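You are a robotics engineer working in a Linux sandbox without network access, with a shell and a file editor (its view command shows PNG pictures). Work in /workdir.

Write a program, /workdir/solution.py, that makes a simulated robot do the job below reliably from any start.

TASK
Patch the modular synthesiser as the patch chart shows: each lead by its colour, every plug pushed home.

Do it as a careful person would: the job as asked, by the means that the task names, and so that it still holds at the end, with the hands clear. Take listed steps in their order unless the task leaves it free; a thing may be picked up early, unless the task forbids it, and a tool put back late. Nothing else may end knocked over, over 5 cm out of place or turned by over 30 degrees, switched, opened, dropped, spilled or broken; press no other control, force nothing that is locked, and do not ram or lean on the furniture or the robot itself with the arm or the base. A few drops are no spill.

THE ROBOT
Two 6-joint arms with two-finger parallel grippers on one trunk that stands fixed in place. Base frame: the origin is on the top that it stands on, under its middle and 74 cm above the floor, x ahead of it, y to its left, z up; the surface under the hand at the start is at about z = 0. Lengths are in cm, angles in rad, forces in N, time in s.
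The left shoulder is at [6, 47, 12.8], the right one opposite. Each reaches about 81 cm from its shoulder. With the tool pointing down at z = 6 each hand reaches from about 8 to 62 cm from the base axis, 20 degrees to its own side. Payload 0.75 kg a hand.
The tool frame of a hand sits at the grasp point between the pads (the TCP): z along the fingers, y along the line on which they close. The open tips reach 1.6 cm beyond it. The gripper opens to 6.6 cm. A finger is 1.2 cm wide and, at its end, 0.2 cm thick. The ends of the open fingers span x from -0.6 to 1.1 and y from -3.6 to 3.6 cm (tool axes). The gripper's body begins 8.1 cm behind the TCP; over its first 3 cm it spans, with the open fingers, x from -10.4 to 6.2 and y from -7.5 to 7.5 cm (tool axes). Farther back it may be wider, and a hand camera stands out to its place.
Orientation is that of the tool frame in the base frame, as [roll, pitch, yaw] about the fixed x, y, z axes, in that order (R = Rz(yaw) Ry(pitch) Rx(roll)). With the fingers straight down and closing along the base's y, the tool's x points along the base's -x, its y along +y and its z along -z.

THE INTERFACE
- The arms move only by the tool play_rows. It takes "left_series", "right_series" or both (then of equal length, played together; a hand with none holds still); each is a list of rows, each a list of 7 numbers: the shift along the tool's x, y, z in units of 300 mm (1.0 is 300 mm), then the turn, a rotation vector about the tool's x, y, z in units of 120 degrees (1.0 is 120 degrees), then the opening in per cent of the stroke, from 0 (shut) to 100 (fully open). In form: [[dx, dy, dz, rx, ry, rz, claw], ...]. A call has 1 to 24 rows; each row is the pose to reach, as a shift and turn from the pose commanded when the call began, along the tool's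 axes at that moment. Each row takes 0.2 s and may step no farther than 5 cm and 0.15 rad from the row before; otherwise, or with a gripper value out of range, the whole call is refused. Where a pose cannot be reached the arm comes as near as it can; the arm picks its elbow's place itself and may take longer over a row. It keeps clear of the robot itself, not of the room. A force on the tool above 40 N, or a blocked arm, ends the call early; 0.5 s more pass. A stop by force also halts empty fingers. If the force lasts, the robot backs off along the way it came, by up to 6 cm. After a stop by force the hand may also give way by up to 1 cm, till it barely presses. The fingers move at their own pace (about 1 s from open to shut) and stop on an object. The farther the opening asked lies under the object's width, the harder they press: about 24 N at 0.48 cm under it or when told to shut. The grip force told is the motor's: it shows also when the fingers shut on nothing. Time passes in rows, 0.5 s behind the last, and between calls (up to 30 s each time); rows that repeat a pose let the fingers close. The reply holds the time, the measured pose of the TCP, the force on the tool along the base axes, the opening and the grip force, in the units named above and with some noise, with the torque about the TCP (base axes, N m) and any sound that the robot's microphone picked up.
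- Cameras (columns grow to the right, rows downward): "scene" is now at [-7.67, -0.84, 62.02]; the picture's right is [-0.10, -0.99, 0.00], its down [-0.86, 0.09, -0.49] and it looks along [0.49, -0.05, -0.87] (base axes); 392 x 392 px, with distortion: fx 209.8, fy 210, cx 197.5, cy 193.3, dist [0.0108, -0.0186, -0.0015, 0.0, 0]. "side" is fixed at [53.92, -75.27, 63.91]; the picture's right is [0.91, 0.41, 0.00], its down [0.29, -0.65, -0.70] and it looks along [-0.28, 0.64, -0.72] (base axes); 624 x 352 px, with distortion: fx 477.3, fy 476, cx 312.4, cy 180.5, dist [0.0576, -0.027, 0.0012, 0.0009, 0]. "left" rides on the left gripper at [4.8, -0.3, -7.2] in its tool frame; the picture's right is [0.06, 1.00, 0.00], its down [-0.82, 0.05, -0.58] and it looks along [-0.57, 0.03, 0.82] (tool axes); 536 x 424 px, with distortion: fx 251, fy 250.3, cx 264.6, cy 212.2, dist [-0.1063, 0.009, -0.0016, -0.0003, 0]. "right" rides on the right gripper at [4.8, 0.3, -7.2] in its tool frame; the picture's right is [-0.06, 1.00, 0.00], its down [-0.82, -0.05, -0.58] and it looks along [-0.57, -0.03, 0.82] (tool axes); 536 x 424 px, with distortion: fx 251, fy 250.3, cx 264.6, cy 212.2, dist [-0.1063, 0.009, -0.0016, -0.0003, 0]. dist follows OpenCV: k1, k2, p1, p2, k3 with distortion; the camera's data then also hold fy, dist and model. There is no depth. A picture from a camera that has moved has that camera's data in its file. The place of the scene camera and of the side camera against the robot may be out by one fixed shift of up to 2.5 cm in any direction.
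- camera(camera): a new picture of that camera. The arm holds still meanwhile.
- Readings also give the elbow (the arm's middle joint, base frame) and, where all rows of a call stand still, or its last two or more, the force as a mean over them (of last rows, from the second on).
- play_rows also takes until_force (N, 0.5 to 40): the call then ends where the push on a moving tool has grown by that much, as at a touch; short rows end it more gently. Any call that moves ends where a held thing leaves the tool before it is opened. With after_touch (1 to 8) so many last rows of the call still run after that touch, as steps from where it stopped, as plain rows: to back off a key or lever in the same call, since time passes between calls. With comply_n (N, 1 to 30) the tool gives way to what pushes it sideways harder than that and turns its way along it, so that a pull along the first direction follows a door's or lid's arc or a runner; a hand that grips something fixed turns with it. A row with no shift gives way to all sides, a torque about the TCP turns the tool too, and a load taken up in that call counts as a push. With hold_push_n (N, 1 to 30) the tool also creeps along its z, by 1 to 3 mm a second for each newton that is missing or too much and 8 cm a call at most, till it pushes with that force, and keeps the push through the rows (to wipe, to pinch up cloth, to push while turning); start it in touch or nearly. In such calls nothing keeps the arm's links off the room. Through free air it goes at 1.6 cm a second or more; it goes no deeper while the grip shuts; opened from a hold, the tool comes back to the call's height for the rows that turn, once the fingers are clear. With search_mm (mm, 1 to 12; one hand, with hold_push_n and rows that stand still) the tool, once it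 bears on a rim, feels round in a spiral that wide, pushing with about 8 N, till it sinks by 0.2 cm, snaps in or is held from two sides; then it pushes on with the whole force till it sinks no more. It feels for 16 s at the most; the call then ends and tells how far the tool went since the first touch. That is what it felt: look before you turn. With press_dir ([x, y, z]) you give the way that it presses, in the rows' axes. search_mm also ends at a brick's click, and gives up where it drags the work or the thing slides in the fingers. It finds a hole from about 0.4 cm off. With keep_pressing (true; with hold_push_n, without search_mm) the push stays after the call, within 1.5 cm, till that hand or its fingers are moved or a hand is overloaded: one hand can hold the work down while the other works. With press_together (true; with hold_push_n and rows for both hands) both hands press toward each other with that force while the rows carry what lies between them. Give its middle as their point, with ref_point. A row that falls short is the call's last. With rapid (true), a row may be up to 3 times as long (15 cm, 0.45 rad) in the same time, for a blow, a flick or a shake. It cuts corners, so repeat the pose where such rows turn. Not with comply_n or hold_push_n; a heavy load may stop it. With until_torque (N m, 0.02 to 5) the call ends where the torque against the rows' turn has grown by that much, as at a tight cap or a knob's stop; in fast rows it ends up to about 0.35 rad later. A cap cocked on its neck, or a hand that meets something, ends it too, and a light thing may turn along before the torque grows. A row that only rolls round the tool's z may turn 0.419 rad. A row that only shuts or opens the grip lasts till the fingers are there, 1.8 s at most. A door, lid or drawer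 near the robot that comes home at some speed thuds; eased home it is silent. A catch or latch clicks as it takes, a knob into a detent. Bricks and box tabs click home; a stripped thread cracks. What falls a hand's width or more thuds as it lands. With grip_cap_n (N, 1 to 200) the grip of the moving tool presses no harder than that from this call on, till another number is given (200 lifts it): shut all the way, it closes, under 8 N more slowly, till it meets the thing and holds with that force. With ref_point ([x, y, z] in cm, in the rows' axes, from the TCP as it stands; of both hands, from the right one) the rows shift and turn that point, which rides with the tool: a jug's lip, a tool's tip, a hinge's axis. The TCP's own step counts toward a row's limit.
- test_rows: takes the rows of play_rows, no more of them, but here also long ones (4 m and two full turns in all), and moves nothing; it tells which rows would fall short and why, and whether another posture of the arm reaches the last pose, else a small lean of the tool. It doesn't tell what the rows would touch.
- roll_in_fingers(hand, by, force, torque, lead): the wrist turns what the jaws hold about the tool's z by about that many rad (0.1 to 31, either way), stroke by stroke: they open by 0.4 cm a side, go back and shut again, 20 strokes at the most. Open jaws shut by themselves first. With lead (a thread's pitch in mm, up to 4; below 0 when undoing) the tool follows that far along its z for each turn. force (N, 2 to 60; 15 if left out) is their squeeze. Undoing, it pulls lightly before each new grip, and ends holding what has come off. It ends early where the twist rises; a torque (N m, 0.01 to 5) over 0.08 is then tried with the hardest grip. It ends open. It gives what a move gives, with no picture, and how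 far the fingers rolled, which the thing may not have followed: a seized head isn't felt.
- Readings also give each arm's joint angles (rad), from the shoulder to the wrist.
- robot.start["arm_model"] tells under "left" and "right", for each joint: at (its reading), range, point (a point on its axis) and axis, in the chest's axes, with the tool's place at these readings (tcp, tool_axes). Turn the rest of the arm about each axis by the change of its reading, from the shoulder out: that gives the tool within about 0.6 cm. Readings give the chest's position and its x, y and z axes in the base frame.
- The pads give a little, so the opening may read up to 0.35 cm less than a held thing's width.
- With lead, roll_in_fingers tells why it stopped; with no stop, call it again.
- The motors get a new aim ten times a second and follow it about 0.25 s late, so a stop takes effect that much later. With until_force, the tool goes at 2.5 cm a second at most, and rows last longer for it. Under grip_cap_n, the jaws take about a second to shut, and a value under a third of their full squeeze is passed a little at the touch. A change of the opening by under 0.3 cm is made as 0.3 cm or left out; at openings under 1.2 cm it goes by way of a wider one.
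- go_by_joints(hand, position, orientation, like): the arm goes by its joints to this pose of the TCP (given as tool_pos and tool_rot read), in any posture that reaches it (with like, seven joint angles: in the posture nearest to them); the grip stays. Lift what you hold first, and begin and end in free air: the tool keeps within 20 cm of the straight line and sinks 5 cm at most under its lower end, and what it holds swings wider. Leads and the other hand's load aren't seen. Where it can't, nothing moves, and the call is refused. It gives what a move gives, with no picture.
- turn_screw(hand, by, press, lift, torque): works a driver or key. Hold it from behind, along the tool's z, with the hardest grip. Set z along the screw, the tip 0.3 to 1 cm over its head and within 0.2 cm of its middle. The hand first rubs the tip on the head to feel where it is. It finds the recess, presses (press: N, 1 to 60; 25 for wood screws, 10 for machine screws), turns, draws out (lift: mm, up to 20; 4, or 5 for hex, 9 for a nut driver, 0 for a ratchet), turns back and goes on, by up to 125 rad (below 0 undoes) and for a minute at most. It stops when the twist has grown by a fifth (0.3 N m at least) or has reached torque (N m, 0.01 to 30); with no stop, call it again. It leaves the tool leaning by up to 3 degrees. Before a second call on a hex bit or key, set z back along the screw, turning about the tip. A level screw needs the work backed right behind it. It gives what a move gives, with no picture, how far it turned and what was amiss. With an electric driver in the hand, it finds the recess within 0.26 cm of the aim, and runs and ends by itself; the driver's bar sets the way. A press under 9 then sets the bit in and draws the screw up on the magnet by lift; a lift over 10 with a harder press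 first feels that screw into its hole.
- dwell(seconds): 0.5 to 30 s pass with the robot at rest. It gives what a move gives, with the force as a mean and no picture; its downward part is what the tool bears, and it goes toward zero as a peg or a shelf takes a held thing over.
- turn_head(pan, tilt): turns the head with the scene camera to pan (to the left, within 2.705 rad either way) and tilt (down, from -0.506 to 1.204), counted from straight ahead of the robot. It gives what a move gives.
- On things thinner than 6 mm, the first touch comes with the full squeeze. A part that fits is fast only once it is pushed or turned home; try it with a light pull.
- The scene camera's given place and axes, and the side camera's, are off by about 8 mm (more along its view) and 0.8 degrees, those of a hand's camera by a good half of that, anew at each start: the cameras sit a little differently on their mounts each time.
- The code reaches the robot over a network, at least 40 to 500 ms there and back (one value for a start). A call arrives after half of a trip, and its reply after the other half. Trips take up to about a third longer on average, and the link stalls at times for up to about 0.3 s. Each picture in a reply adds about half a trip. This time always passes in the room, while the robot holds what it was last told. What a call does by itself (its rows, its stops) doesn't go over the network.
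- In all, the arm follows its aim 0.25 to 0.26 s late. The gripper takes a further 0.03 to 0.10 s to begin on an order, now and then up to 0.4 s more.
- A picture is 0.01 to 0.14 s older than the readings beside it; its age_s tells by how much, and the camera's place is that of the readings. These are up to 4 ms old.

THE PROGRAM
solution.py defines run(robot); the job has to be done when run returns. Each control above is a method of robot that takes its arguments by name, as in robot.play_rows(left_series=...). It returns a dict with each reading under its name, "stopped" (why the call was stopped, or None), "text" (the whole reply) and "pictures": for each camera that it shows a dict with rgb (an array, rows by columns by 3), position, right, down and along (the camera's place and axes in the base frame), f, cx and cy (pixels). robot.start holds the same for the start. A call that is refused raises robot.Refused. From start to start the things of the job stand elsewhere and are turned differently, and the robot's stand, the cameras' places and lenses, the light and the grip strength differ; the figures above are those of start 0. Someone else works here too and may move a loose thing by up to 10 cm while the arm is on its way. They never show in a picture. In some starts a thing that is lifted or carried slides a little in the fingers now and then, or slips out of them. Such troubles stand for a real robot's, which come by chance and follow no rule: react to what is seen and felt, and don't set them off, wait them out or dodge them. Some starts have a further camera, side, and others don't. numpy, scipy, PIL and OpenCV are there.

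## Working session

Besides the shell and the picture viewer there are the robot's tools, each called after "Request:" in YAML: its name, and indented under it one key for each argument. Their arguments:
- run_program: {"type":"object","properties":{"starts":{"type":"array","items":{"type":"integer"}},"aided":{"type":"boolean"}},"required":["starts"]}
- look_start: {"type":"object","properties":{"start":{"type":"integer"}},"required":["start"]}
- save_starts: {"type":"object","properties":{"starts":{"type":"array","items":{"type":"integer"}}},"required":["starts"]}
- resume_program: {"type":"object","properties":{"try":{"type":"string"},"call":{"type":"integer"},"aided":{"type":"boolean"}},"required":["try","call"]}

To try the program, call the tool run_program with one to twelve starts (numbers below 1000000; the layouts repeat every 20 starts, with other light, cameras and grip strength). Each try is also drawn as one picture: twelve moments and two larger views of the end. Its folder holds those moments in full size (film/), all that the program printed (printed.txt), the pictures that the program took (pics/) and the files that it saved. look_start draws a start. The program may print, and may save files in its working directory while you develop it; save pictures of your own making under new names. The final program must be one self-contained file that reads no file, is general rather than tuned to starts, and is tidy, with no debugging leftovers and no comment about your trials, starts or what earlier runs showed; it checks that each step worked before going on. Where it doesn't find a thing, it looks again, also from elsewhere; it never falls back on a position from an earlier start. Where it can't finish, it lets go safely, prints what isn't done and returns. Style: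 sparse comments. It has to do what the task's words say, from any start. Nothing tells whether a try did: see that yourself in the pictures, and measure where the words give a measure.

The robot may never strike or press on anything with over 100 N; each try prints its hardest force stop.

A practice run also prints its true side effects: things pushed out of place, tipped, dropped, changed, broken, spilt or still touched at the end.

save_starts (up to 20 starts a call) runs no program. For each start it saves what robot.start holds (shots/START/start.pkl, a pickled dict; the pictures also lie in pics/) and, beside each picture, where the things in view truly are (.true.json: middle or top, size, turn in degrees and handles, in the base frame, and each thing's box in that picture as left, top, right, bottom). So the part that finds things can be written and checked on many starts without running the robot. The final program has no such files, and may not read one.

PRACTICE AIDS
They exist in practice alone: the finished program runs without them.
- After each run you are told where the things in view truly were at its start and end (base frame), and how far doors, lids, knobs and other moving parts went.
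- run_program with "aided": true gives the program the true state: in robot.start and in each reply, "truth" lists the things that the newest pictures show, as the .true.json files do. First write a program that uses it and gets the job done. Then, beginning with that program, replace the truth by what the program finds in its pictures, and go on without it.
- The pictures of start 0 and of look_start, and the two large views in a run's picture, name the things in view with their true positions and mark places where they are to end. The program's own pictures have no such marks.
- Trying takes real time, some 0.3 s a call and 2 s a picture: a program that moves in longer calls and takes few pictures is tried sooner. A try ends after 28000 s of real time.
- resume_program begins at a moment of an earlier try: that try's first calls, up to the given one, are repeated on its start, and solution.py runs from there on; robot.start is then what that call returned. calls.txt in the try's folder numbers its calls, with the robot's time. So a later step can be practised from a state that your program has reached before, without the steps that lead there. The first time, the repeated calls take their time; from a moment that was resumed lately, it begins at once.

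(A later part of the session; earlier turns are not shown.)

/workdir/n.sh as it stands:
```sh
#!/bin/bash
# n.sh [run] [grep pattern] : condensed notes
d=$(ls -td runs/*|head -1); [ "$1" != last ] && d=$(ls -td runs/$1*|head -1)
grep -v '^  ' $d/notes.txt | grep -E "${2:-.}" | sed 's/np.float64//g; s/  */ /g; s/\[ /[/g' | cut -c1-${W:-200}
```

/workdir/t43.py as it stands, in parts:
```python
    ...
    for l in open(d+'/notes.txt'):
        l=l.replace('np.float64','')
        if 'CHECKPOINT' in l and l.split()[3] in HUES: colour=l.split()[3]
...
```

Request:
run_program:
  starts: [221,223,224,226,227,230,232,233,234,235,236,237]
  aided: true

```text
start 221: the program ran to its end; ended at 1809 s after 1167 calls; force stops 0; side effects: synth blue lead b is still touched; picture: runs/035_start221/film.png
truly, at the start (base frame, cm): red synth lead middle [40.8, 23.0, 0.2]; red plug middle [33.0, 21.4, 0.5], turned 115.0 degrees; red plug middle [34.6, 18.1, 0.5], turned 115.0 degrees; yellow synth lead middle [19.8, -18.8, 0.2]; yellow plug middle [12.2, -20.9, 0.5], turned 119.0 degrees; yellow plug middle [13.9, -24.1, 0.5], turned 119.0 degrees; blue synth lead middle [32.4, 20.8, 0.6]; blue plug middle [24.9, 22.9, 0.5], turned 86.0 degrees; blue plug middle [24.6, 19.3, 0.5], turned 86.0 degrees; green synth lead middle [47.2, -33.1, 0.2]; green plug middle [42.7, -29.3, 0.5], turned 73.0 degrees; green plug middle [41.6, -32.7, 0.5], turned 73.0 degrees; purple synth lead middle [57.2, 17.1, 0.2]; purple plug middle [49.4, 18.1, 0.5], turned 96.0 degrees; purple plug middle [49.7, 14.5, 0.5], turned 95.0 degrees; modular synthesiser middle [32.6, -3.9, 3.1], turned -102.0 degrees
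truly, at the end (base frame, cm): red synth lead middle [36.1, 7.4, 13.2]; red plug middle [35.7, 8.3, 6.1], turned 82.0 degrees; red plug middle [34.5, 3.4, 6.1], turned 98.0 degrees; yellow synth lead middle [31.6, 3.9, 7.5]; yellow plug middle [31.6, 9.3, 6.1], turned -162.0 degrees; yellow plug middle [33.4, -1.6, 6.1], turned -61.0 degrees; blue synth lead middle [16.8, -2.5, 33.7]; blue plug middle [17.2, -2.1, 24.5], turned -179.0 degrees; blue plug middle [20.2, -5.4, 40.7], turned -164.0 degrees; green synth lead middle [31.0, -9.0, 12.2]; green plug middle [28.2, -5.6, 6.1], turned 109.0 degrees; green plug middle [31.2, -11.5, 6.1], turned 80.0 degrees; purple synth lead middle [29.6, -5.4, 13.2]; purple plug middle [29.3, -0.6, 6.1], turned 145.0 degrees; purple plug middle [27.1, -10.5, 6.1], turned 61.0 degrees; modular synthesiser middle [32.8, -4.0, 3.1], turned -103.0 degrees
Setback: injected loss.
Setback: the right hand cannot reach [23.2  6.4 19.7].
Setback: the right hand cannot reach [17.5  6.3 18.3].
Setback: no plug hangs where it can be taken.
Setback: no plug hangs where it can be taken.
Setback: the hanging plug has got away.
Setback: no plug hangs where it can be taken.
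Setback: no plug hangs where it can be taken.
Setback: no plug hangs where it can be taken.
Setback: no plug hangs where it can be taken.
Setback: no plug hangs where it can be taken.
Setback: no plug hangs where it can be taken.
Setback: the right hand cannot reach [19.9  4.2 23.8].
Setback: a move was cut short: stopped in row 5 (right hand): the held thing left the tool; the commanded pose is now the measured one.
Setback: the plug is not where it was.
Setback: the plug is not where it was.
Setback: the plug is not where it was.
Setback: a move was cut short: stopped in row 7 (right hand): the held thing left the tool; the commanded pose is now the measured one.
Setback: no plug hangs where it can be taken.
Setback: the hanging plug was missed.
Setback: the hanging plug has got away.
Setback: no plug hangs where it can be taken.
Setback: the hanging plug was missed.
Setback: no plug hangs where it can be taken.
Setback: no plug hangs where it can be taken.
RuntimeError: too many setbacks

start 223: the program ran to its end; ended at 1263 s after 888 calls; force stops 0; side effects: none; picture: runs/035_start223/film.png
truly, at the start (base frame, cm): red synth lead middle [25.4, 21.8, 0.2]; red plug middle [17.7, 23.7, 0.5], turned 89.0 degrees; red plug middle [17.6, 20.1, 0.5], turned 89.0 degrees; yellow synth lead middle [20.4, -15.6, 0.2]; yellow plug middle [12.5, -15.8, 0.5], turned 104.0 degrees; yellow plug middle [13.4, -19.3, 0.5], turned 104.0 degrees; blue synth lead middle [49.5, 27.3, 0.2]; blue plug middle [41.6, 27.9, 0.5], turned 99.0 degrees; blue plug middle [42.2, 24.3, 0.5], turned 99.0 degrees; green synth lead middle [34.3, -34.1, 0.2]; green plug middle [26.4, -34.1, 0.5], turned 103.0 degrees; green plug middle [27.2, -37.6, 0.5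], turned 103.0 degrees; purple synth lead middle [54.7, 18.7, 0.2]; purple plug middle [46.8, 19.6, 0.5], turned 96.0 degrees; purple plug middle [47.2, 16.1, 0.5], turned 96.0 degrees; modular synthesiser middle [31.7, -1.9, 3.1], turned -80.0 degrees
truly, at the end (base frame, cm): red synth lead middle [29.8, 8.0, 13.6]; red plug middle [30.6, 5.6, 6.1], turned 131.0 degrees; red plug middle [29.8, 10.6, 6.1], turned 43.0 degrees; yellow synth lead middle [26.1, 4.4, 10.6]; yellow plug middle [31.5, 0.6, 6.1], turned 146.0 degrees; yellow plug middle [25.6, 9.9, 6.1], turned 11.0 degrees; blue synth lead middle [27.2, -0.2, 9.0]; blue plug middle [32.4, -4.4, 6.1], turned -156.0 degrees; blue plug middle [26.5, 4.9, 6.1], turned 98.0 degrees; green synth lead middle [29.4, -9.2, 8.8]; green plug middle [28.2, -5.1, 6.1], turned -138.0 degrees; green plug middle [33.2, -9.4, 6.1], turned 2.0 degrees; purple synth lead middle [26.9, -5.1, 13.0]; purple plug middle [29.1, -10.1, 6.1], turned -175.0 degrees; purple plug middle [27.4, -0.1, 6.1], turned 41.0 degrees; teal block middle [37.1, -47.8, 3.8], turned -93.0 degrees
Setback: injected loss.
Setback: the plug is not home.
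Setback: injected loss.
Setback: the hanging plug has got away.
Setback: the panel is not made out.
All leads are patched.

start 224: the program ran to its end; ended at 1393 s after 894 calls; force stops 0; side effects: none; picture: runs/035_start224/film.png
truly, at the start (base frame, cm): red synth lead middle [24.7, 7.5, 0.2]; red plug middle [19.1, 13.1, 0.5], turned 59.0 degrees; red plug middle [17.2, 10.0, 0.5], turned 59.0 degrees; yellow synth lead middle [16.6, -20.0, 0.2]; yellow plug middle [10.6, -14.9, 0.5], turned 62.0 degrees; yellow plug middle [8.9, -18.1, 0.5], turned 62.0 degrees; blue synth lead middle [49.4, 27.9, 0.2]; blue plug middle [41.5, 28.9, 0.5], turned 96.0 degrees; blue plug middle [41.9, 25.3, 0.5], turned 96.0 degrees; green synth lead middle [42.7, -33.5, 0.2]; green plug middle [34.9, -32.1, 0.5], turned 93.0 degrees; green plug middle [35.1, -35.7, 0.5], turned 93.0 degrees; purple synth lead middle [56.6, 13.9, 0.2]; purple plug middle [50.2, 18.5, 0.5], turned 68.0 degrees; purple plug middle [48.8, 15.2, 0.5], turned 68.0 degrees; modular synthesiser middle [32.4, -3.7, 3.1], turned -97.0 degrees
truly, at the end (base frame, cm): red synth lead middle [32.8, 5.9, 13.0]; red plug middle [33.6, 3.9, 6.1], turned -171.0 degrees; red plug middle [34.2, 8.9, 6.1], turned 61.0 degrees; yellow synth lead middle [31.1, 4.3, 13.1]; yellow plug middle [30.0, 9.4, 6.1], turned 82.0 degrees; yellow plug middle [33.0, -1.2, 6.1], turned 76.0 degrees; blue synth lead middle [30.9, -2.2, 11.4]; blue plug middle [32.4, -6.2, 6.1], turned -170.0 degrees; blue plug middle [29.4, 4.4, 6.1], turned 10.0 degrees; green synth lead middle [32.7, -7.4, 12.5]; green plug middle [28.2, -5.7, 6.1], turned 145.0 degrees; green plug middle [31.8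, -11.3, 6.1], turned 59.0 degrees; purple synth lead middle [26.2, -5.2, 11.1]; purple plug middle [27.6, -10.7, 6.1], turned 66.0 degrees; purple plug middle [28.8, -0.7, 6.1], turned 51.0 degrees; teal block middle [37.1, -47.8, 3.8], turned -93.0 degrees
Setback: injected loss.
Setback: no plug hangs where it can be taken.
Setback: injected loss.
Setback: the hanging plug has got away.
All leads are patched.

start 226: the program ran to its end; ended at 1277 s after 800 calls; force stops 0; side effects: none; picture: runs/035_start226/film.png
truly, at the start (base frame, cm): red synth lead middle [21.9, 16.8, 0.2]; red plug middle [15.2, 21.1, 0.5], turned 71.0 degrees; red plug middle [14.0, 17.6, 0.5], turned 71.0 degrees; yellow synth lead middle [31.3, -27.9, 0.2]; yellow plug middle [23.8, -25.5, 0.5], turned 85.0 degrees; yellow plug middle [23.5, -29.1, 0.5], turned 85.0 degrees; blue synth lead middle [46.8, 27.8, 0.2]; blue plug middle [39.6, 30.9, 0.5], turned 80.0 degrees; blue plug middle [39.0, 27.4, 0.5], turned 80.0 degrees; green synth lead middle [45.1, -32.4, 0.2]; green plug middle [37.2, -33.0, 0.5], turned 107.0 degrees; green plug middle [38.3, -36.4, 0.5], turned 107.0 degrees; purple synth lead middle [59.8, 15.9, 0.2]; purple plug middle [52.2, 13.7, 0.5], turned 120.0 degrees; purple plug middle [54.0, 10.5, 0.5], turned 119.0 degrees; modular synthesiser middle [31.8, -3.2, 3.1], turned -111.0 degrees
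truly, at the end (base frame, cm): red synth lead middle [37.0, 4.8, 12.6]; red plug middle [34.9, 3.8, 6.1], turned 137.0 degrees; red plug middle [36.7, 8.6, 6.1], turned -2.0 degrees; yellow synth lead middle [31.7, 3.1, 10.0]; yellow plug middle [33.0, -0.9, 6.1], turned 131.0 degrees; yellow plug middle [32.8, 10.1, 6.1], turned -5.0 degrees; blue synth lead middle [30.0, -0.6, 9.3]; blue plug middle [31.2, -5.6, 6.1], turned -177.0 degrees; blue plug middle [31.0, 5.4, 6.1], turned 13.0 degrees; green synth lead middle [25.4, -8.2, 8.9]; green plug middle [29.3, -10.4, 6.1], turned 148.0 degrees; green plug middle [27.2, -4.1, 6.1], turned 53.0 degrees; purple synth lead middle [29.9, -4.8, 12.2]; purple plug middle [29.1, 0.6, 6.1], turned 87.0 degrees; purple plug middle [25.4, -8.8, 6.1], turned 90.0 degrees; teal block middle [37.1, -47.8, 3.8], turned -93.0 degrees
Setback: injected loss.
Setback: the hanging plug has got away.
Setback: the plug is not home.
Setback: injected loss.
All leads are patched.

start 227: the program ran to its end; ended at 1244 s after 825 calls; force stops 0; side effects: none; picture: runs/035_start227/film.png
truly, at the start (base frame, cm): red synth lead middle [23.1, 18.6, 0.2]; red plug middle [15.7, 21.7, 0.5], turned 81.0 degrees; red plug middle [15.2, 18.1, 0.5], turned 81.0 degrees; yellow synth lead middle [18.8, -17.2, 0.2]; yellow plug middle [13.2, -11.4, 0.5], turned 71.0 degrees; yellow plug middle [12.0, -14.8, 0.5], turned 71.0 degrees; blue synth lead middle [33.5, 32.7, 0.2]; blue plug middle [25.6, 33.8, 0.5], turned 95.0 degrees; blue plug middle [26.0, 30.2, 0.5], turned 95.0 degrees; green synth lead middle [38.8, -30.1, 0.2]; green plug middle [31.1, -31.6, 0.5], turned 114.0 degrees; green plug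 middle [32.6, -34.9, 0.5], turned 114.0 degrees; purple synth lead middle [50.7, 17.6, 0.2]; purple plug middle [44.2, 22.2, 0.5], turned 68.0 degrees; purple plug middle [42.8, 18.8, 0.5], turned 68.0 degrees; modular synthesiser middle [31.7, -2.6, 3.1], turned -105.0 degrees
truly, at the end (base frame, cm): red synth lead middle [33.9, 7.4, 13.7]; red plug middle [33.8, 4.7, 6.1], turned 172.0 degrees; red plug middle [35.1, 9.6, 6.1], turned 15.0 degrees; yellow synth lead middle [30.0, 5.0, 9.0]; yellow plug middle [32.5, -0.2, 6.1], turned 79.0 degrees; yellow plug middle [31.0, 10.7, 6.1], turned -40.0 degrees; blue synth lead middle [28.0, 0.5, 9.2]; blue plug middle [31.2, -5.1, 6.1], turned -175.0 degrees; blue plug middle [29.7, 5.8, 6.1], turned 34.0 degrees; green synth lead middle [26.3, -7.8, 12.3]; green plug middle [29.9, -10.0, 6.1], turned 116.0 degrees; green plug middle [27.1, -4.0, 6.1], turned -7.0 degrees; purple synth lead middle [30.1, -5.3, 11.5]; purple plug middle [28.4, 0.9, 6.1], turned 104.0 degrees; purple plug middle [25.8, -8.9, 6.1], turned 25.0 degrees; teal block middle [37.1, -47.8, 3.8], turned -93.0 degrees
Setback: the hanging plug has got away.
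Setback: injected loss.
Setback: the plug is not home.
Setback: injected loss.
All leads are patched.

start 230: the program ran to its end; ended at 1223 s after 911 calls; force stops 0; side effects: none; picture: runs/035_start230/film.png
truly, at the start (base frame, cm): red synth lead middle [19.5, 20.1, 0.3]; red plug middle [11.5, 19.7, 0.5], turned 106.0 degrees; red plug middle [12.5, 16.3, 0.5], turned 106.0 degrees; yellow synth lead middle [34.5, -15.9, 0.3]; yellow plug middle [27.1, -18.6, 0.5], turned 123.0 degrees; yellow plug middle [29.1, -21.6, 0.5], turned 123.0 degrees; blue synth lead middle [43.2, 34.3, 0.2]; blue plug middle [37.2, 39.4, 0.5], turned 63.0 degrees; blue plug middle [35.6, 36.2, 0.5], turned 62.0 degrees; green synth lead middle [40.3, -26.7, 0.2]; green plug middle [32.5, -25.8, 0.5], turned 96.0 degrees; green plug middle [32.9, -29.4, 0.5], turned 96.0 degrees; purple synth lead middle [52.3, 22.3, 0.2]; purple plug middle [45.7, 26.6, 0.5], turned 70.0 degrees; purple plug middle [44.5, 23.2, 0.5], turned 70.0 degrees; modular synthesiser middle [31.2, 3.6, 3.1], turned -85.0 degrees
truly, at the end (base frame, cm): red synth lead middle [27.8, 14.4, 9.4]; red plug middle [30.3, 16.2, 6.1], turned 80.0 degrees; red plug middle [30.7, 11.1, 6.1], turned -1.0 degrees; yellow synth lead middle [28.1, 11.0, 13.3]; yellow plug middle [26.1, 15.9, 6.1], turned 137.0 degrees; yellow plug middle [31.2, 6.1, 6.1], turned 87.0 degrees; blue synth lead middle [26.9, 5.2, 8.3]; blue plug middle [31.6, 1.0, 6.1], turned 177.0 degrees; blue plug middle [26.6, 10.8, 6.1], turned 60.0 degrees; green synth lead middle [29.0, -1.3, 8.2]; green plug middle [32.0, -4.0, 6.1], turned 48.0 degrees; green plug middle [27.4, 0.7, 6.1], turned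 93.0 degrees; purple synth lead middle [30.6, 0.5, 11.5]; purple plug middle [27.0, 5.7, 6.1], turned 116.0 degrees; purple plug middle [27.8, -4.4, 6.1], turned 31.0 degrees; teal block middle [37.1, -42.8, 3.8], turned -93.0 degrees
Setback: injected loss.
Setback: the plug is not home.
Setback: the hanging plug has got away.
Setback: injected loss.
All leads are patched.

start 232: the program ran to its end; ended at 1320 s after 769 calls; force stops 0; side effects: none; picture: runs/035_start232/film.png
truly, at the start (base frame, cm): red synth lead middle [33.9, 18.3, 0.2]; red plug middle [26.6, 21.4, 0.5], turned 80.0 degrees; red plug middle [26.0, 17.9, 0.5], turned 80.0 degrees; yellow synth lead middle [18.6, -19.3, 0.2]; yellow plug middle [10.7, -21.0, 0.5], turned 129.0 degrees; yellow plug middle [13.0, -23.8, 0.5], turned 129.0 degrees; blue synth lead middle [51.2, 31.4, 0.2]; blue plug middle [43.3, 31.3, 0.5], turned 104.0 degrees; blue plug middle [44.1, 27.8, 0.5], turned 104.0 degrees; green synth lead middle [35.1, -29.9, 0.2]; green plug middle [27.3, -28.8, 0.5], turned 95.0 degrees; green plug middle [27.6, -32.4, 0.5], turned 95.0 degrees; purple synth lead middle [56.2, 16.7, 0.2]; purple plug middle [49.5, 20.9, 0.5], turned 71.0 degrees; purple plug middle [48.3, 17.5, 0.5], turned 71.0 degrees; modular synthesiser middle [30.6, -2.9, 3.1], turned -113.0 degrees
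truly, at the end (base frame, cm): red synth lead middle [38.3, 4.8, 11.2]; red plug middle [35.9, 8.7, 6.1], turned 89.0 degrees; red plug middle [33.9, 4.0, 6.1], turned 56.0 degrees; yellow synth lead middle [30.5, 4.9, 12.7]; yellow plug middle [31.9, -0.7, 6.1], turned 131.0 degrees; yellow plug middle [32.0, 10.3, 6.1], turned 7.0 degrees; blue synth lead middle [28.8, -0.3, 9.1]; blue plug middle [29.9, -5.3, 6.1], turned 168.0 degrees; blue plug middle [30.0, 5.7, 6.1], turned 17.0 degrees; green synth lead middle [25.7, -8.8, 10.4]; green plug middle [27.9, -10.0, 6.1], turned 128.0 degrees; green plug middle [26.0, -3.7, 6.1], turned 48.0 degrees; purple synth lead middle [27.8, -4.2, 12.9]; purple plug middle [28.0, 1.0, 6.1], turned 84.0 degrees; purple plug middle [24.0, -8.3, 6.1], turned 96.0 degrees; teal block middle [37.1, -47.8, 3.8], turned -93.0 degrees
Setback: injected loss.
Setback: the hanging plug has got away.
Setback: the plug is not where it was.
Setback: injected loss.
All leads are patched.

start 233: the program ran to its end; ended at 1255 s after 890 calls; force stops 0; side effects: none; picture: runs/035_start233/film.png
truly, at the start (base frame, cm): red synth lead middle [33.2, 24.2, 0.2]; red plug middle [25.3, 24.8, 0.5], turned 100.0 degrees; red plug middle [25.9, 21.2, 0.5], turned 100.0 degrees; yellow synth lead middle [27.0, -16.8, 0.2]; yellow plug middle [19.6, -14.2, 0.5], turned 84.0 degrees; yellow plug middle [19.2, -17.8, 0.5], turned 84.0 degrees; blue synth lead middle [36.3, 29.4, 0.2]; blue plug middle [28.6, 31.5, 0.5], turned 88.0 degrees; blue plug middle [28.5, 27.9, 0.5], turned 88.0 degrees; green synth lead middle [38.5, -33.3, 0.2]; green plug middle [30.8, -31.4, 0.5], turned 89.0 degrees; green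 plug middle [30.8, -35.0, 0.5], turned 89.0 degrees; purple synth lead middle [50.6, 17.9, 0.2]; purple plug middle [43.3, 21.0, 0.5], turned 80.0 degrees; purple plug middle [42.7, 17.4, 0.5], turned 80.0 degrees; modular synthesiser middle [36.6, -3.4, 3.1], turned -98.0 degrees
truly, at the end (base frame, cm): red synth lead middle [41.7, 6.2, 11.6]; red plug middle [38.6, 9.4, 6.1], turned 92.0 degrees; red plug middle [37.7, 4.4, 6.1], turned 42.0 degrees; yellow synth lead middle [35.0, 5.2, 13.2]; yellow plug middle [36.9, -0.6, 6.1], turned 131.0 degrees; yellow plug middle [34.5, 10.1, 6.1], turned -6.0 degrees; blue synth lead middle [34.8, -0.4, 13.3]; blue plug middle [33.6, 5.1, 6.1], turned 154.0 degrees; blue plug middle [36.0, -5.6, 6.1], turned 60.0 degrees; green synth lead middle [30.8, -8.6, 11.2]; green plug middle [35.1, -10.6, 6.1], turned 115.0 degrees; green plug middle [31.8, -4.9, 6.1], turned 10.0 degrees; purple synth lead middle [33.0, -4.9, 13.3]; purple plug middle [30.9, -9.9, 6.1], turned -179.0 degrees; purple plug middle [32.7, 0.1, 6.1], turned -33.0 degrees; teal block middle [37.1, -47.8, 3.8], turned -93.0 degrees
Setback: injected loss.
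Setback: injected loss.
Setback: the hanging plug has got away.
Setback: the plug is not home.
All leads are patched.

start 234: the program ran to its end; ended at 1190 s after 822 calls; force stops 0; side effects: none; picture: runs/035_start234/film.png
truly, at the start (base frame, cm): red synth lead middle [35.7, 21.9, 0.2]; red plug middle [28.8, 25.8, 0.5], turned 74.0 degrees; red plug middle [27.8, 22.3, 0.5], turned 74.0 degrees; yellow synth lead middle [27.5, -21.2, 0.2]; yellow plug middle [19.7, -20.6, 0.5], turned 99.0 degrees; yellow plug middle [20.2, -24.2, 0.5], turned 99.0 degrees; blue synth lead middle [44.1, 36.5, 0.2]; blue plug middle [36.7, 33.8, 0.5], turned 123.0 degrees; blue plug middle [38.7, 30.8, 0.5], turned 123.0 degrees; green synth lead middle [30.6, -32.3, 0.2]; green plug middle [23.3, -29.3, 0.5], turned 81.0 degrees; green plug middle [22.7, -32.8, 0.5], turned 81.0 degrees; purple synth lead middle [54.7, 21.4, 0.2]; purple plug middle [48.5, 26.4, 0.5], turned 64.0 degrees; purple plug middle [47.0, 23.1, 0.5], turned 64.0 degrees; modular synthesiser middle [37.7, 1.1, 3.1], turned -90.0 degrees
truly, at the end (base frame, cm): red synth lead middle [41.7, 10.6, 11.2]; red plug middle [38.0, 13.8, 6.1], turned 97.0 degrees; red plug middle [38.0, 8.7, 6.1], turned 59.0 degrees; yellow synth lead middle [34.4, 7.5, 9.2]; yellow plug middle [38.0, 3.7, 6.1], turned 161.0 degrees; yellow plug middle [33.8, 13.8, 6.1], turned -11.0 degrees; blue synth lead middle [33.5, 3.1, 8.7]; blue plug middle [38.0, -1.4, 6.1], turned -168.0 degrees; blue plug middle [33.8, 8.8, 6.1], turned 99.0 degrees; green synth lead middle [35.6, -3.9, 13.4]; green plug middle [38.0, -6.5, 6.1], turned 156.0 degrees; green plug middle [33.8,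 -1.4, 6.1], turned 3.0 degrees; purple synth lead middle [34.7, -0.9, 13.3]; purple plug middle [33.8, 3.7, 6.1], turned 152.0 degrees; purple plug middle [33.8, -6.5, 6.1], turned 100.0 degrees; teal block middle [37.1, -42.8, 3.8], turned -93.0 degrees
Setback: injected loss.
Setback: injected loss.
Setback: the hanging plug has got away.
Setback: the plug is not where it was.
Setback: a move was cut short: stopped in row 5 (left hand): the held thing left the tool; the commanded pose is now the measured one.
All leads are patched.

start 235: the program ran to its end; ended at 1181 s after 832 calls; force stops 0; side effects: none; picture: runs/035_start235/film.png
truly, at the start (base frame, cm): red synth lead middle [25.0, 9.7, 0.2]; red plug middle [18.4, 14.1, 0.5], turned 70.0 degrees; red plug middle [17.2, 10.7, 0.5], turned 70.0 degrees; yellow synth lead middle [21.4, -21.4, 0.2]; yellow plug middle [15.1, -16.6, 0.5], turned 65.0 degrees; yellow plug middle [13.6, -19.8, 0.5], turned 65.0 degrees; blue synth lead middle [36.9, 26.2, 0.2]; blue plug middle [29.4, 28.7, 0.5], turned 85.0 degrees; blue plug middle [29.1, 25.1, 0.5], turned 85.0 degrees; green synth lead middle [34.3, -36.0, 0.2]; green plug middle [28.3, -30.9, 0.5], turned 62.0 degrees; green plug middle [26.6, -34.0, 0.5], turned 62.0 degrees; purple synth lead middle [51.6, 22.1, 0.2]; purple plug middle [43.7, 22.5, 0.5], turned 100.0 degrees; purple plug middle [44.3, 18.9, 0.5], turned 100.0 degrees; modular synthesiser middle [35.7, -3.9, 3.1], turned -78.0 degrees
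truly, at the end (base frame, cm): red synth lead middle [32.0, 5.5, 9.0]; red plug middle [34.4, 3.5, 6.1], turned 87.0 degrees; red plug middle [33.4, 8.5, 6.1], turned 31.0 degrees; yellow synth lead middle [31.0, 3.3, 12.8]; yellow plug middle [35.5, -1.5, 6.1], turned -125.0 degrees; yellow plug middle [29.3, 7.7, 6.1], turned 82.0 degrees; blue synth lead middle [32.5, -2.6, 13.2]; blue plug middle [36.5, -6.4, 6.1], turned -108.0 degrees; blue plug middle [30.3, 2.7, 6.1], turned -78.0 degrees; green synth lead middle [34.2, -10.9, 11.7]; green plug middle [37.5, -11.4, 6.1], turned 138.0 degrees; green plug middle [32.4, -7.3, 6.1], turned 6.0 degrees; purple synth lead middle [31.5, -7.4, 13.2]; purple plug middle [33.3, -12.3, 6.1], turned -179.0 degrees; purple plug middle [31.3, -2.3, 6.1], turned 64.0 degrees; teal block middle [37.1, -47.8, 3.8], turned -93.0 degrees
Setback: injected loss.
Setback: the plug is not home.
Setback: injected loss.
Setback: the hanging plug has got away.
All leads are patched.

start 236: the program ran to its end; ended at 1580 s after 915 calls; force stops 0; side effects: none; picture: runs/035_start236/film.png
truly, at the start (base frame, cm): red synth lead middle [28.6, 19.1, 0.2]; red plug middle [21.9, 23.3, 0.5], turned 71.0 degrees; red plug middle [20.7, 19.9, 0.5], turned 71.0 degrees; yellow synth lead middle [23.6, -17.9, 0.2]; yellow plug middle [15.8, -15.7, 0.5], turned 103.0 degrees; yellow plug middle [16.6, -19.2, 0.5], turned 103.0 degrees; blue synth lead middle [47.6, 26.0, 0.2]; blue plug middle [40.4, 28.9, 0.5], turned 77.0 degrees; blue plug middle [39.6, 25.4, 0.5], turned 77.0 degrees; green synth lead middle [32.0, -32.1, 0.2]; green plug middle [24.6, -29.5, 0.5], turned 84.0 degrees; green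 plug middle [24.2, -33.1, 0.5], turned 84.0 degrees; purple synth lead middle [54.3, 21.0, 0.2]; purple plug middle [46.8, 23.4, 0.5], turned 85.0 degrees; purple plug middle [46.5, 19.8, 0.5], turned 85.0 degrees; modular synthesiser middle [34.7, -2.4, 3.1], turned -114.0 degrees
truly, at the end (base frame, cm): red synth lead middle [39.0, 7.3, 13.7]; red plug middle [38.0, 4.7, 6.1], turned 166.0 degrees; red plug middle [40.0, 9.4, 6.1], turned 9.0 degrees; yellow synth lead middle [37.1, 5.9, 8.2]; yellow plug middle [35.9, 0.0, 6.1], turned 92.0 degrees; yellow plug middle [36.1, 11.1, 6.1], turned 130.0 degrees; blue synth lead middle [34.1, 0.7, 13.0]; blue plug middle [33.9, -4.6, 6.1], turned -177.0 degrees; blue plug middle [34.1, 6.4, 6.1], turned 68.0 degrees; green synth lead middle [28.7, -6.4, 12.6]; green plug middle [31.9, -9.3, 6.1], turned 122.0 degrees; green plug middle [30.1, -2.9, 6.1], turned -23.0 degrees; purple synth lead middle [31.8, -4.3, 12.7]; purple plug middle [32.1, 1.7, 6.1], turned 86.0 degrees; purple plug middle [28.1, -7.6, 6.1], turned 16.0 degrees; teal block middle [37.1, -47.8, 3.8], turned -93.0 degrees
Setback: the hanging plug has got away.
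Setback: the plug is not home.
Setback: injected loss.
Setback: the plug sits badly in the fingers.
Setback: injected loss.
All leads are patched.

start 237: the program ran to its end; ended at 1284 s after 803 calls; force stops 0; side effects: none; picture: runs/035_start237/film.png
truly, at the start (base frame, cm): red synth lead middle [20.1, 14.1, 0.2]; red plug middle [15.2, 20.4, 0.5], turned 52.0 degrees; red plug middle [13.0, 17.5, 0.5], turned 52.0 degrees; yellow synth lead middle [19.3, -21.1, 0.2]; yellow plug middle [14.4, -14.9, 0.5], turned 51.0 degrees; yellow plug middle [12.1, -17.7, 0.5], turned 51.0 degrees; blue synth lead middle [46.1, 34.3, 0.2]; blue plug middle [38.2, 33.2, 0.5], turned 112.0 degrees; blue plug middle [39.6, 29.8, 0.5], turned 112.0 degrees; green synth lead middle [30.2, -35.5, 0.2]; green plug middle [22.9, -32.5, 0.5], turned 81.0 degrees; green plug middle [22.3, -36.0, 0.5], turned 81.0 degrees; purple synth lead middle [48.9, 20.3, 0.2]; purple plug middle [41.0, 20.1, 0.5], turned 104.0 degrees; purple plug middle [41.9, 16.6, 0.5], turned 104.0 degrees; modular synthesiser middle [29.1, -3.1, 3.1], turned -93.0 degrees
truly, at the end (base frame, cm): red synth lead middle [31.8, 6.0, 11.2]; red plug middle [28.2, 9.3, 6.1], turned 115.0 degrees; red plug middle [28.2, 4.2, 6.1], turned 40.0 degrees; yellow synth lead middle [25.1, 4.2, 13.1]; yellow plug middle [24.0, 9.3, 6.1], turned 100.0 degrees; yellow plug middle [28.2, -0.9, 6.1], turned 83.0 degrees; blue synth lead middle [25.4, -1.2, 9.0]; blue plug middle [28.2, -6.0, 6.1], turned 176.0 degrees; blue plug middle [24.0, 4.2, 6.1], turned 82.0 degrees; green synth lead middle [27.6, -8.0, 13.4]; green plug middle [28.3, -11.0, 6.1], turned 173.0 degrees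; green plug middle [24.0, -5.9, 6.1], turned -9.0 degrees; purple synth lead middle [25.9, -5.8, 13.0]; purple plug middle [24.0, -0.9, 6.1], turned 102.0 degrees; purple plug middle [24.1, -11.1, 6.1], turned 98.0 degrees; teal block middle [37.1, -47.8, 3.8], turned -93.0 degrees
Setback: injected loss.
Setback: injected loss.
Setback: the hanging plug has got away.
All leads are patched.
```

```bash
cd /workdir; W=190 ./n.sh 035_start221 'PLAN|FAULT|SETBACK|taken|CHECK|axes|pinch |wide|pinched' | awk 'NR>=14' | cut -c1-170 | head -150
```

```text
[87 p31] CHECKPOINT over (1, 0) t 133.5
[94 p35] FAULT miss red [-0.06 0.45 0. ]
[172 p60] CHECKPOINT red t 228.2
[177 p62] pinch right 1 0
[184 p64] pinched 0.81 [0.2 -1.2 -0.8] [0.18 0.06 0.33]
[188 p65] CHECKPOINT yellow t 264.4
[200 p70] axes -33.82 55.24 [0.75 -0. 0.66]
[205 p72] taken 0.81 [1.55 0. 2.19] 48.6
[205 p72] CHECKPOINT yellow t 293.8
[209 p72] CHECKPOINT yellow t 304.2
[217 p76] axes 86.81 49.82 [0.8 -0.15 0.58]
[224 p79] taken 0.81 [1.59 0. 1.94] 53.57
[224 p79] CHECKPOINT yellow t 323.6
[228 p79] CHECKPOINT over (2, 0) t 333.7
[267 p90] CHECKPOINT yellow t 379.5
[269 p90] CHECKPOINT over (0, 1) t 387.0
[281 p96] FAULT lose yellow
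[281 p96] SETBACK injected loss
[281 p96] CHECKPOINT yellow t 399.6
[283 p96] CHECKPOINT yellow t 403.9
[285 p96] CHECKPOINT over (2, 0) t 408.7
[303 p100] CHECKPOINT yellow t 430.1
[315 p105] axes 160.01 46.72 [0.77 -0. 0.64]
[315 p105] wide turn 2
[319 p106] SETBACK the right hand cannot reach [23.2 6.4 19.7]
[319 p106] CHECKPOINT yellow t 463.9
[334 p113] axes -19.16 42.73 [0.77 -0. 0.64]
[336 p114] SETBACK the right hand cannot reach [17.5 6.3 18.3]
[336 p114] CHECKPOINT yellow t 492.0
[347 p119] axes 29.15 35.65 [0.77 -0. 0.64]
[352 p121] taken 0.84 [1.75 -0. 2.25] 50.26
[352 p121] CHECKPOINT yellow t 514.4
[356 p121] CHECKPOINT over (2, 0) t 523.9
[388 p130] CHECKPOINT yellow t 561.6
[391 p130] CHECKPOINT over (0, 1) t 571.5
[415 p137] CHECKPOINT yellow t 597.5
[419 p139] pinch right -1 0
[426 p141] pinched 0.84 [-1.4 -2.8 0.2] [-0.3 0.44 0.38]
[427 p141] CHECKPOINT blue t 621.4
[446 p150] axes -101.81 49.82 [0.83 0.06 0.56]
[446 p150] wide turn 2
[456 p154] taken 0.84 [1.64 0. 1.67] 62.45
[456 p154] CHECKPOINT blue t 670.2
[460 p154] CHECKPOINT blue t 680.5
[470 p159] SETBACK no plug hangs where it can be taken
[470 p159] CHECKPOINT blue t 694.2
[478 p163] SETBACK no plug hangs where it can be taken
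[478 p163] CHECKPOINT blue t 704.2
[488 p168] axes 47.96 101.21 [0.77 -0. 0.64]
[488 p168] wide turn 2
[491 p169] SETBACK the hanging plug has got away
[491 p169] CHECKPOINT blue t 725.7
[505 p176] SETBACK no plug hangs where it can be taken
[512 p177] CHECKPOINT blue t 765.6
[516 p179] pinch left 1 0
[523 p181] pinched 0.81 [0. -3.1 0.5] [-0.13 -0.04 0.82]
[524 p181] CHECKPOINT blue t 787.6
[537 p186] SETBACK no plug hangs where it can be taken
[537 p186] CHECKPOINT blue t 810.0
[545 p190] SETBACK no plug hangs where it can be taken
[545 p190] CHECKPOINT blue t 818.7
[563 p199] SETBACK no plug hangs where it can be taken
[563 p199] CHECKPOINT blue t 845.0
[571 p203] SETBACK no plug hangs where it can be taken
[578 p204] CHECKPOINT blue t 877.0
[582 p206] pinch left 1 -10
[589 p208] pinched 0.81 [0.9 -4. 0.6] [-0.01 0.1 -0.49]
[590 p208] CHECKPOINT blue t 898.9
[617 p221] SETBACK no plug hangs where it can be taken
[617 p221] CHECKPOINT blue t 949.2
[627 p226] axes 79.03 73.22 [0.64 0.43 0.64]
[629 p227] SETBACK the right hand cannot reach [19.9 4.2 23.8]
[629 p227] CHECKPOINT blue t 969.6
[637 p231] axes 57.3 60.26 [0.65 0.51 0.56]
[642 p233] taken 0.84 [1.79 0. 2.07] 49.33
[642 p233] CHECKPOINT blue t 988.7
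[646 p233] CHECKPOINT blue t 998.9
[666 p242] SETBACK a move was cut short: stopped in row 5 (right hand): the held thing left the tool; the commanded pose is now the measured one
[666 p242] CHECKPOINT blue t 1039.9
[670 p244] pinch left -1 0
[674 p246] SETBACK the plug is not where it was
[676 p246] CHECKPOINT blue t 1059.7
[680 p248] pinch left 1 0
[682 p249] SETBACK the plug is not where it was
[684 p249] CHECKPOINT blue t 1076.1
[688 p251] pinch left -1 0
[692 p253] SETBACK the plug is not where it was
[696 p254] CHECKPOINT blue t 1100.9
[700 p256] pinch left -1 0
[707 p258] pinched 0.84 [-1.6 2.2 -0.2] [-0.1 -0.18 0.59]
[708 p258] CHECKPOINT blue t 1121.0
[717 p262] axes 77.54 75.85 [0.68 0.48 0.56]
[717 p262] wide turn 2
[728 p266] taken 0.81 [1.38 0. 2.61] 56.81
[728 p266] CHECKPOINT blue t 1151.8
[730 p266] SETBACK a move was cut short: stopped in row 7 (right hand): the held thing left the tool; the commanded pose is now the measured one
[730 p266] CHECKPOINT blue t 1158.6
[755 p277] axes 44.65 81.14 [0.56 0.53 0.64]
[755 p277] wide turn 2
[761 p279] taken 0.84 [1.37 0. 2.55] 41.04
[761 p279] CHECKPOINT blue t 1216.2
[765 p279] CHECKPOINT blue t 1227.3
[775 p284] SETBACK no plug hangs where it can be taken
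[782 p285] CHECKPOINT blue t 1259.9
[786 p287] pinch right 1 0
[793 p289] pinched 0.81 [-0.4 -0.5 -0.2] [0.04 0.33 0.37]
[794 p289] CHECKPOINT green t 1279.7
[804 p293] axes -38.19 49.82 [0.77 -0.4 0.5 ]
[813 p297] taken 0.0 [-0.76 -0. 2.44] 63.87
[814 p297] SETBACK the hanging plug was missed
[814 p297] CHECKPOINT green t 1306.5
[822 p301] axes -88.55 47.12 [0.81 0.28 0.51]
[829 p304] taken 0.81 [1.62 0. 1.77] 57.15
[829 p304] CHECKPOINT green t 1324.0
[833 p304] CHECKPOINT green t 1333.1
[841 p308] axes 38.19 49.82 [0.76 0.29 0.58]
[846 p310] taken 0.81 [1.46 0. 2.21] 52.32
[846 p310] CHECKPOINT green t 1347.7
[850 p310] CHECKPOINT over (4, 0) t 1357.5
[874 p317] CHECKPOINT green t 1381.7
[877 p317] CHECKPOINT over (3, 1) t 1391.9
[884 p321] FAULT miss green [0.12 0.3 0. ]
[924 p332] CHECKPOINT green t 1443.5
[928 p334] pinch left 1 0
[935 p336] pinched 0.84 [1.1 -1.4 0.1] [0.03 -0.04 0.6 ]
[936 p336] CHECKPOINT purple t 1466.1
[949 p342] FAULT drop purple
[952 p342] axes 86.81 49.82 [0.75 -0.14 0.64]
[952 p342] SETBACK the hanging plug has got away
[952 p342] CHECKPOINT purple t 1493.5
[959 p346] pinch left 1 0
[966 p348] pinched 0.81 [0.2 -2.5 -0.1] [-0.36 -0.02 0.97]
[967 p348] CHECKPOINT purple t 1526.3
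[976 p352] axes 41.28 55.3 [0.69 0.43 0.58]
[981 p354] taken 0.81 [1.75 0. 2.22] 49.45
[981 p354] CHECKPOINT purple t 1546.7
[985 p354] CHECKPOINT purple t 1556.8
[993 p358] axes -39.79 52.55 [0.77 -0.24 0.59]
[998 p360] taken 0.81 [1.68 0. 1.82] 52.38
[998 p360] CHECKPOINT purple t 1571.3
[1002 p360] CHECKPOINT over (2, 1) t 1580.6
[1064 p381] CHECKPOINT purple t 1649.3
[1066 p381] CHECKPOINT over (4, 1) t 1654.2
[1092 p388] CHECKPOINT purple t 1682.9
[1094 p389] CHECKPOINT inspected t 1688.0
[1098 p391] pinch right 1 0
[1105 p393] pinched 0.81 [-0.4 0.1 0.2] [-0. 0.14 0.31]
[1109 p394] CHECKPOINT blue t 1720.2
[1122 p399] SETBACK no plug hangs where it can be taken
[1122 p399] CHECKPOINT blue t 1745.6
```

```bash
cd /workdir && cat multi.py | head -30; python3 multi.py 4 0.6 035_221:138,139,142,145,148,155,157,159,161,164,168,170,173,176,178,182,184,186,188,190
```

```text
exec(open('dev2.py').read())
# multi.py cols scale run:k run:k ...
ims=[]; sc=float(sys.argv[2]); logs={}
for a in sys.argv[3:]:
    r,ks=a.split(':'); r=r.replace('_','_start'); F=picfiles(r)
    if r not in logs: logs[r]=runlog(r)
    for part in ks.split(','):
      q=[int(x) for x in part.split('-')]
      for k in range(q[0],q[-1]+1):
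        i=cv2.imread(F[k]); i=cv2.resize((255*(i/255.)**0.75).astype('uint8'),None,fx=sc,fy=sc,interpolation=cv2.INTER_CUBIC if sc>1 else cv2.INTER_AREA)
        for e in logs[r]:
            if 'marks' in e and e['pic']==k and not os.environ.get('RAW'): dots(i,e['marks'][0],sc,e['marks'][1],.6)
        cv2.putText(i,f"{r[-2:]} p{k} {F[k].split('_')[-1][:-4]}",(4,16),0,0.55,(0,255,255),1); ims.append(i)
cv2.imwrite('v/a.png',mont(ims,int(sys.argv[1])))
```

View /workdir/v/a.png

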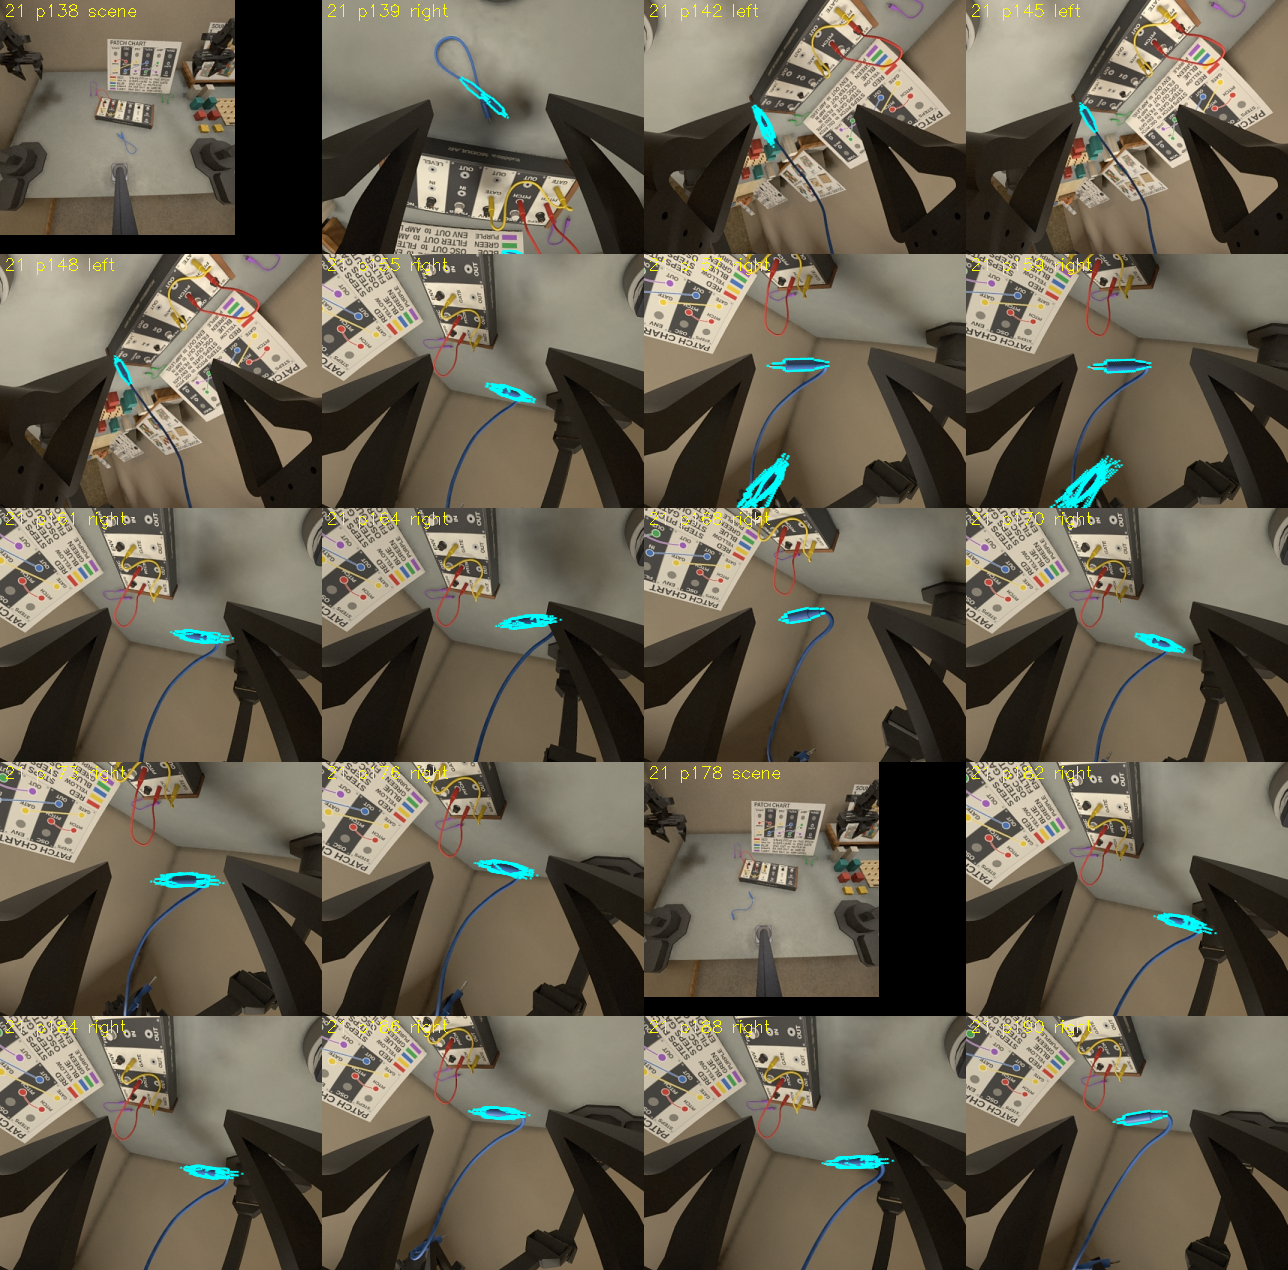

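```bash
cd /workdir && grep -c '\] pinch ' runs/03[015]_*/notes.txt | awk -F: '{s+=$2} END {print s" pinches"}'; for f in $(grep -l '\] pinch [a-z]* -1' runs/0[23]*_*/notes.txt); do echo "== $f"; grep -v '^  ' $f | grep -E '\] pinch |SETBACK|taken|axes' | grep -A5 'pinch [a-z]* -1' | sed 's/np.float64//g; s/  */ /g' | cut -c1-100 | head -14; done | head -120
```

```text
209 pinches
== runs/022_start21/notes.txt
[128 p45] pinch right -1 0
[136 p47] SETBACK the right hand cannot reach [19. 0. 42.]
== runs/025_start53/notes.txt
[196 p66] pinch right -1 0
[216 p74] axes -19.56 44.44 [ 0.91 -0.03 0.41]
[221 p76] taken 0.78 [ 1.9 -0. 1.62] 65.78
[235 p81] axes 41.2 65.39 [ 0.73 -0.23 0.64]
[242 p84] taken 0.82 [ 1.65 -0. 2.35] 48.63
[248 p86] SETBACK the held plug is not made out
== runs/035_start221/notes.txt
[419 p139] pinch right -1 0
[446 p150] axes -101.81 49.82 [0.83 0.06 0.56]
[456 p154] taken 0.84 [1.64 0. 1.67] 62.45
[470 p159] SETBACK no plug hangs where it can be taken
[478 p163] SETBACK no plug hangs where it can be taken
[488 p168] axes 47.96 101.21 [ 0.77 -0. 0.64]
--
[670 p244] pinch left -1 0
[674 p246] SETBACK the plug is not where it was
[680 p248] pinch left 1 0
[682 p249] SETBACK the plug is not where it was
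[688 p251] pinch left -1 0
[692 p253] SETBACK the plug is not where it was
[700 p256] pinch left -1 0
```

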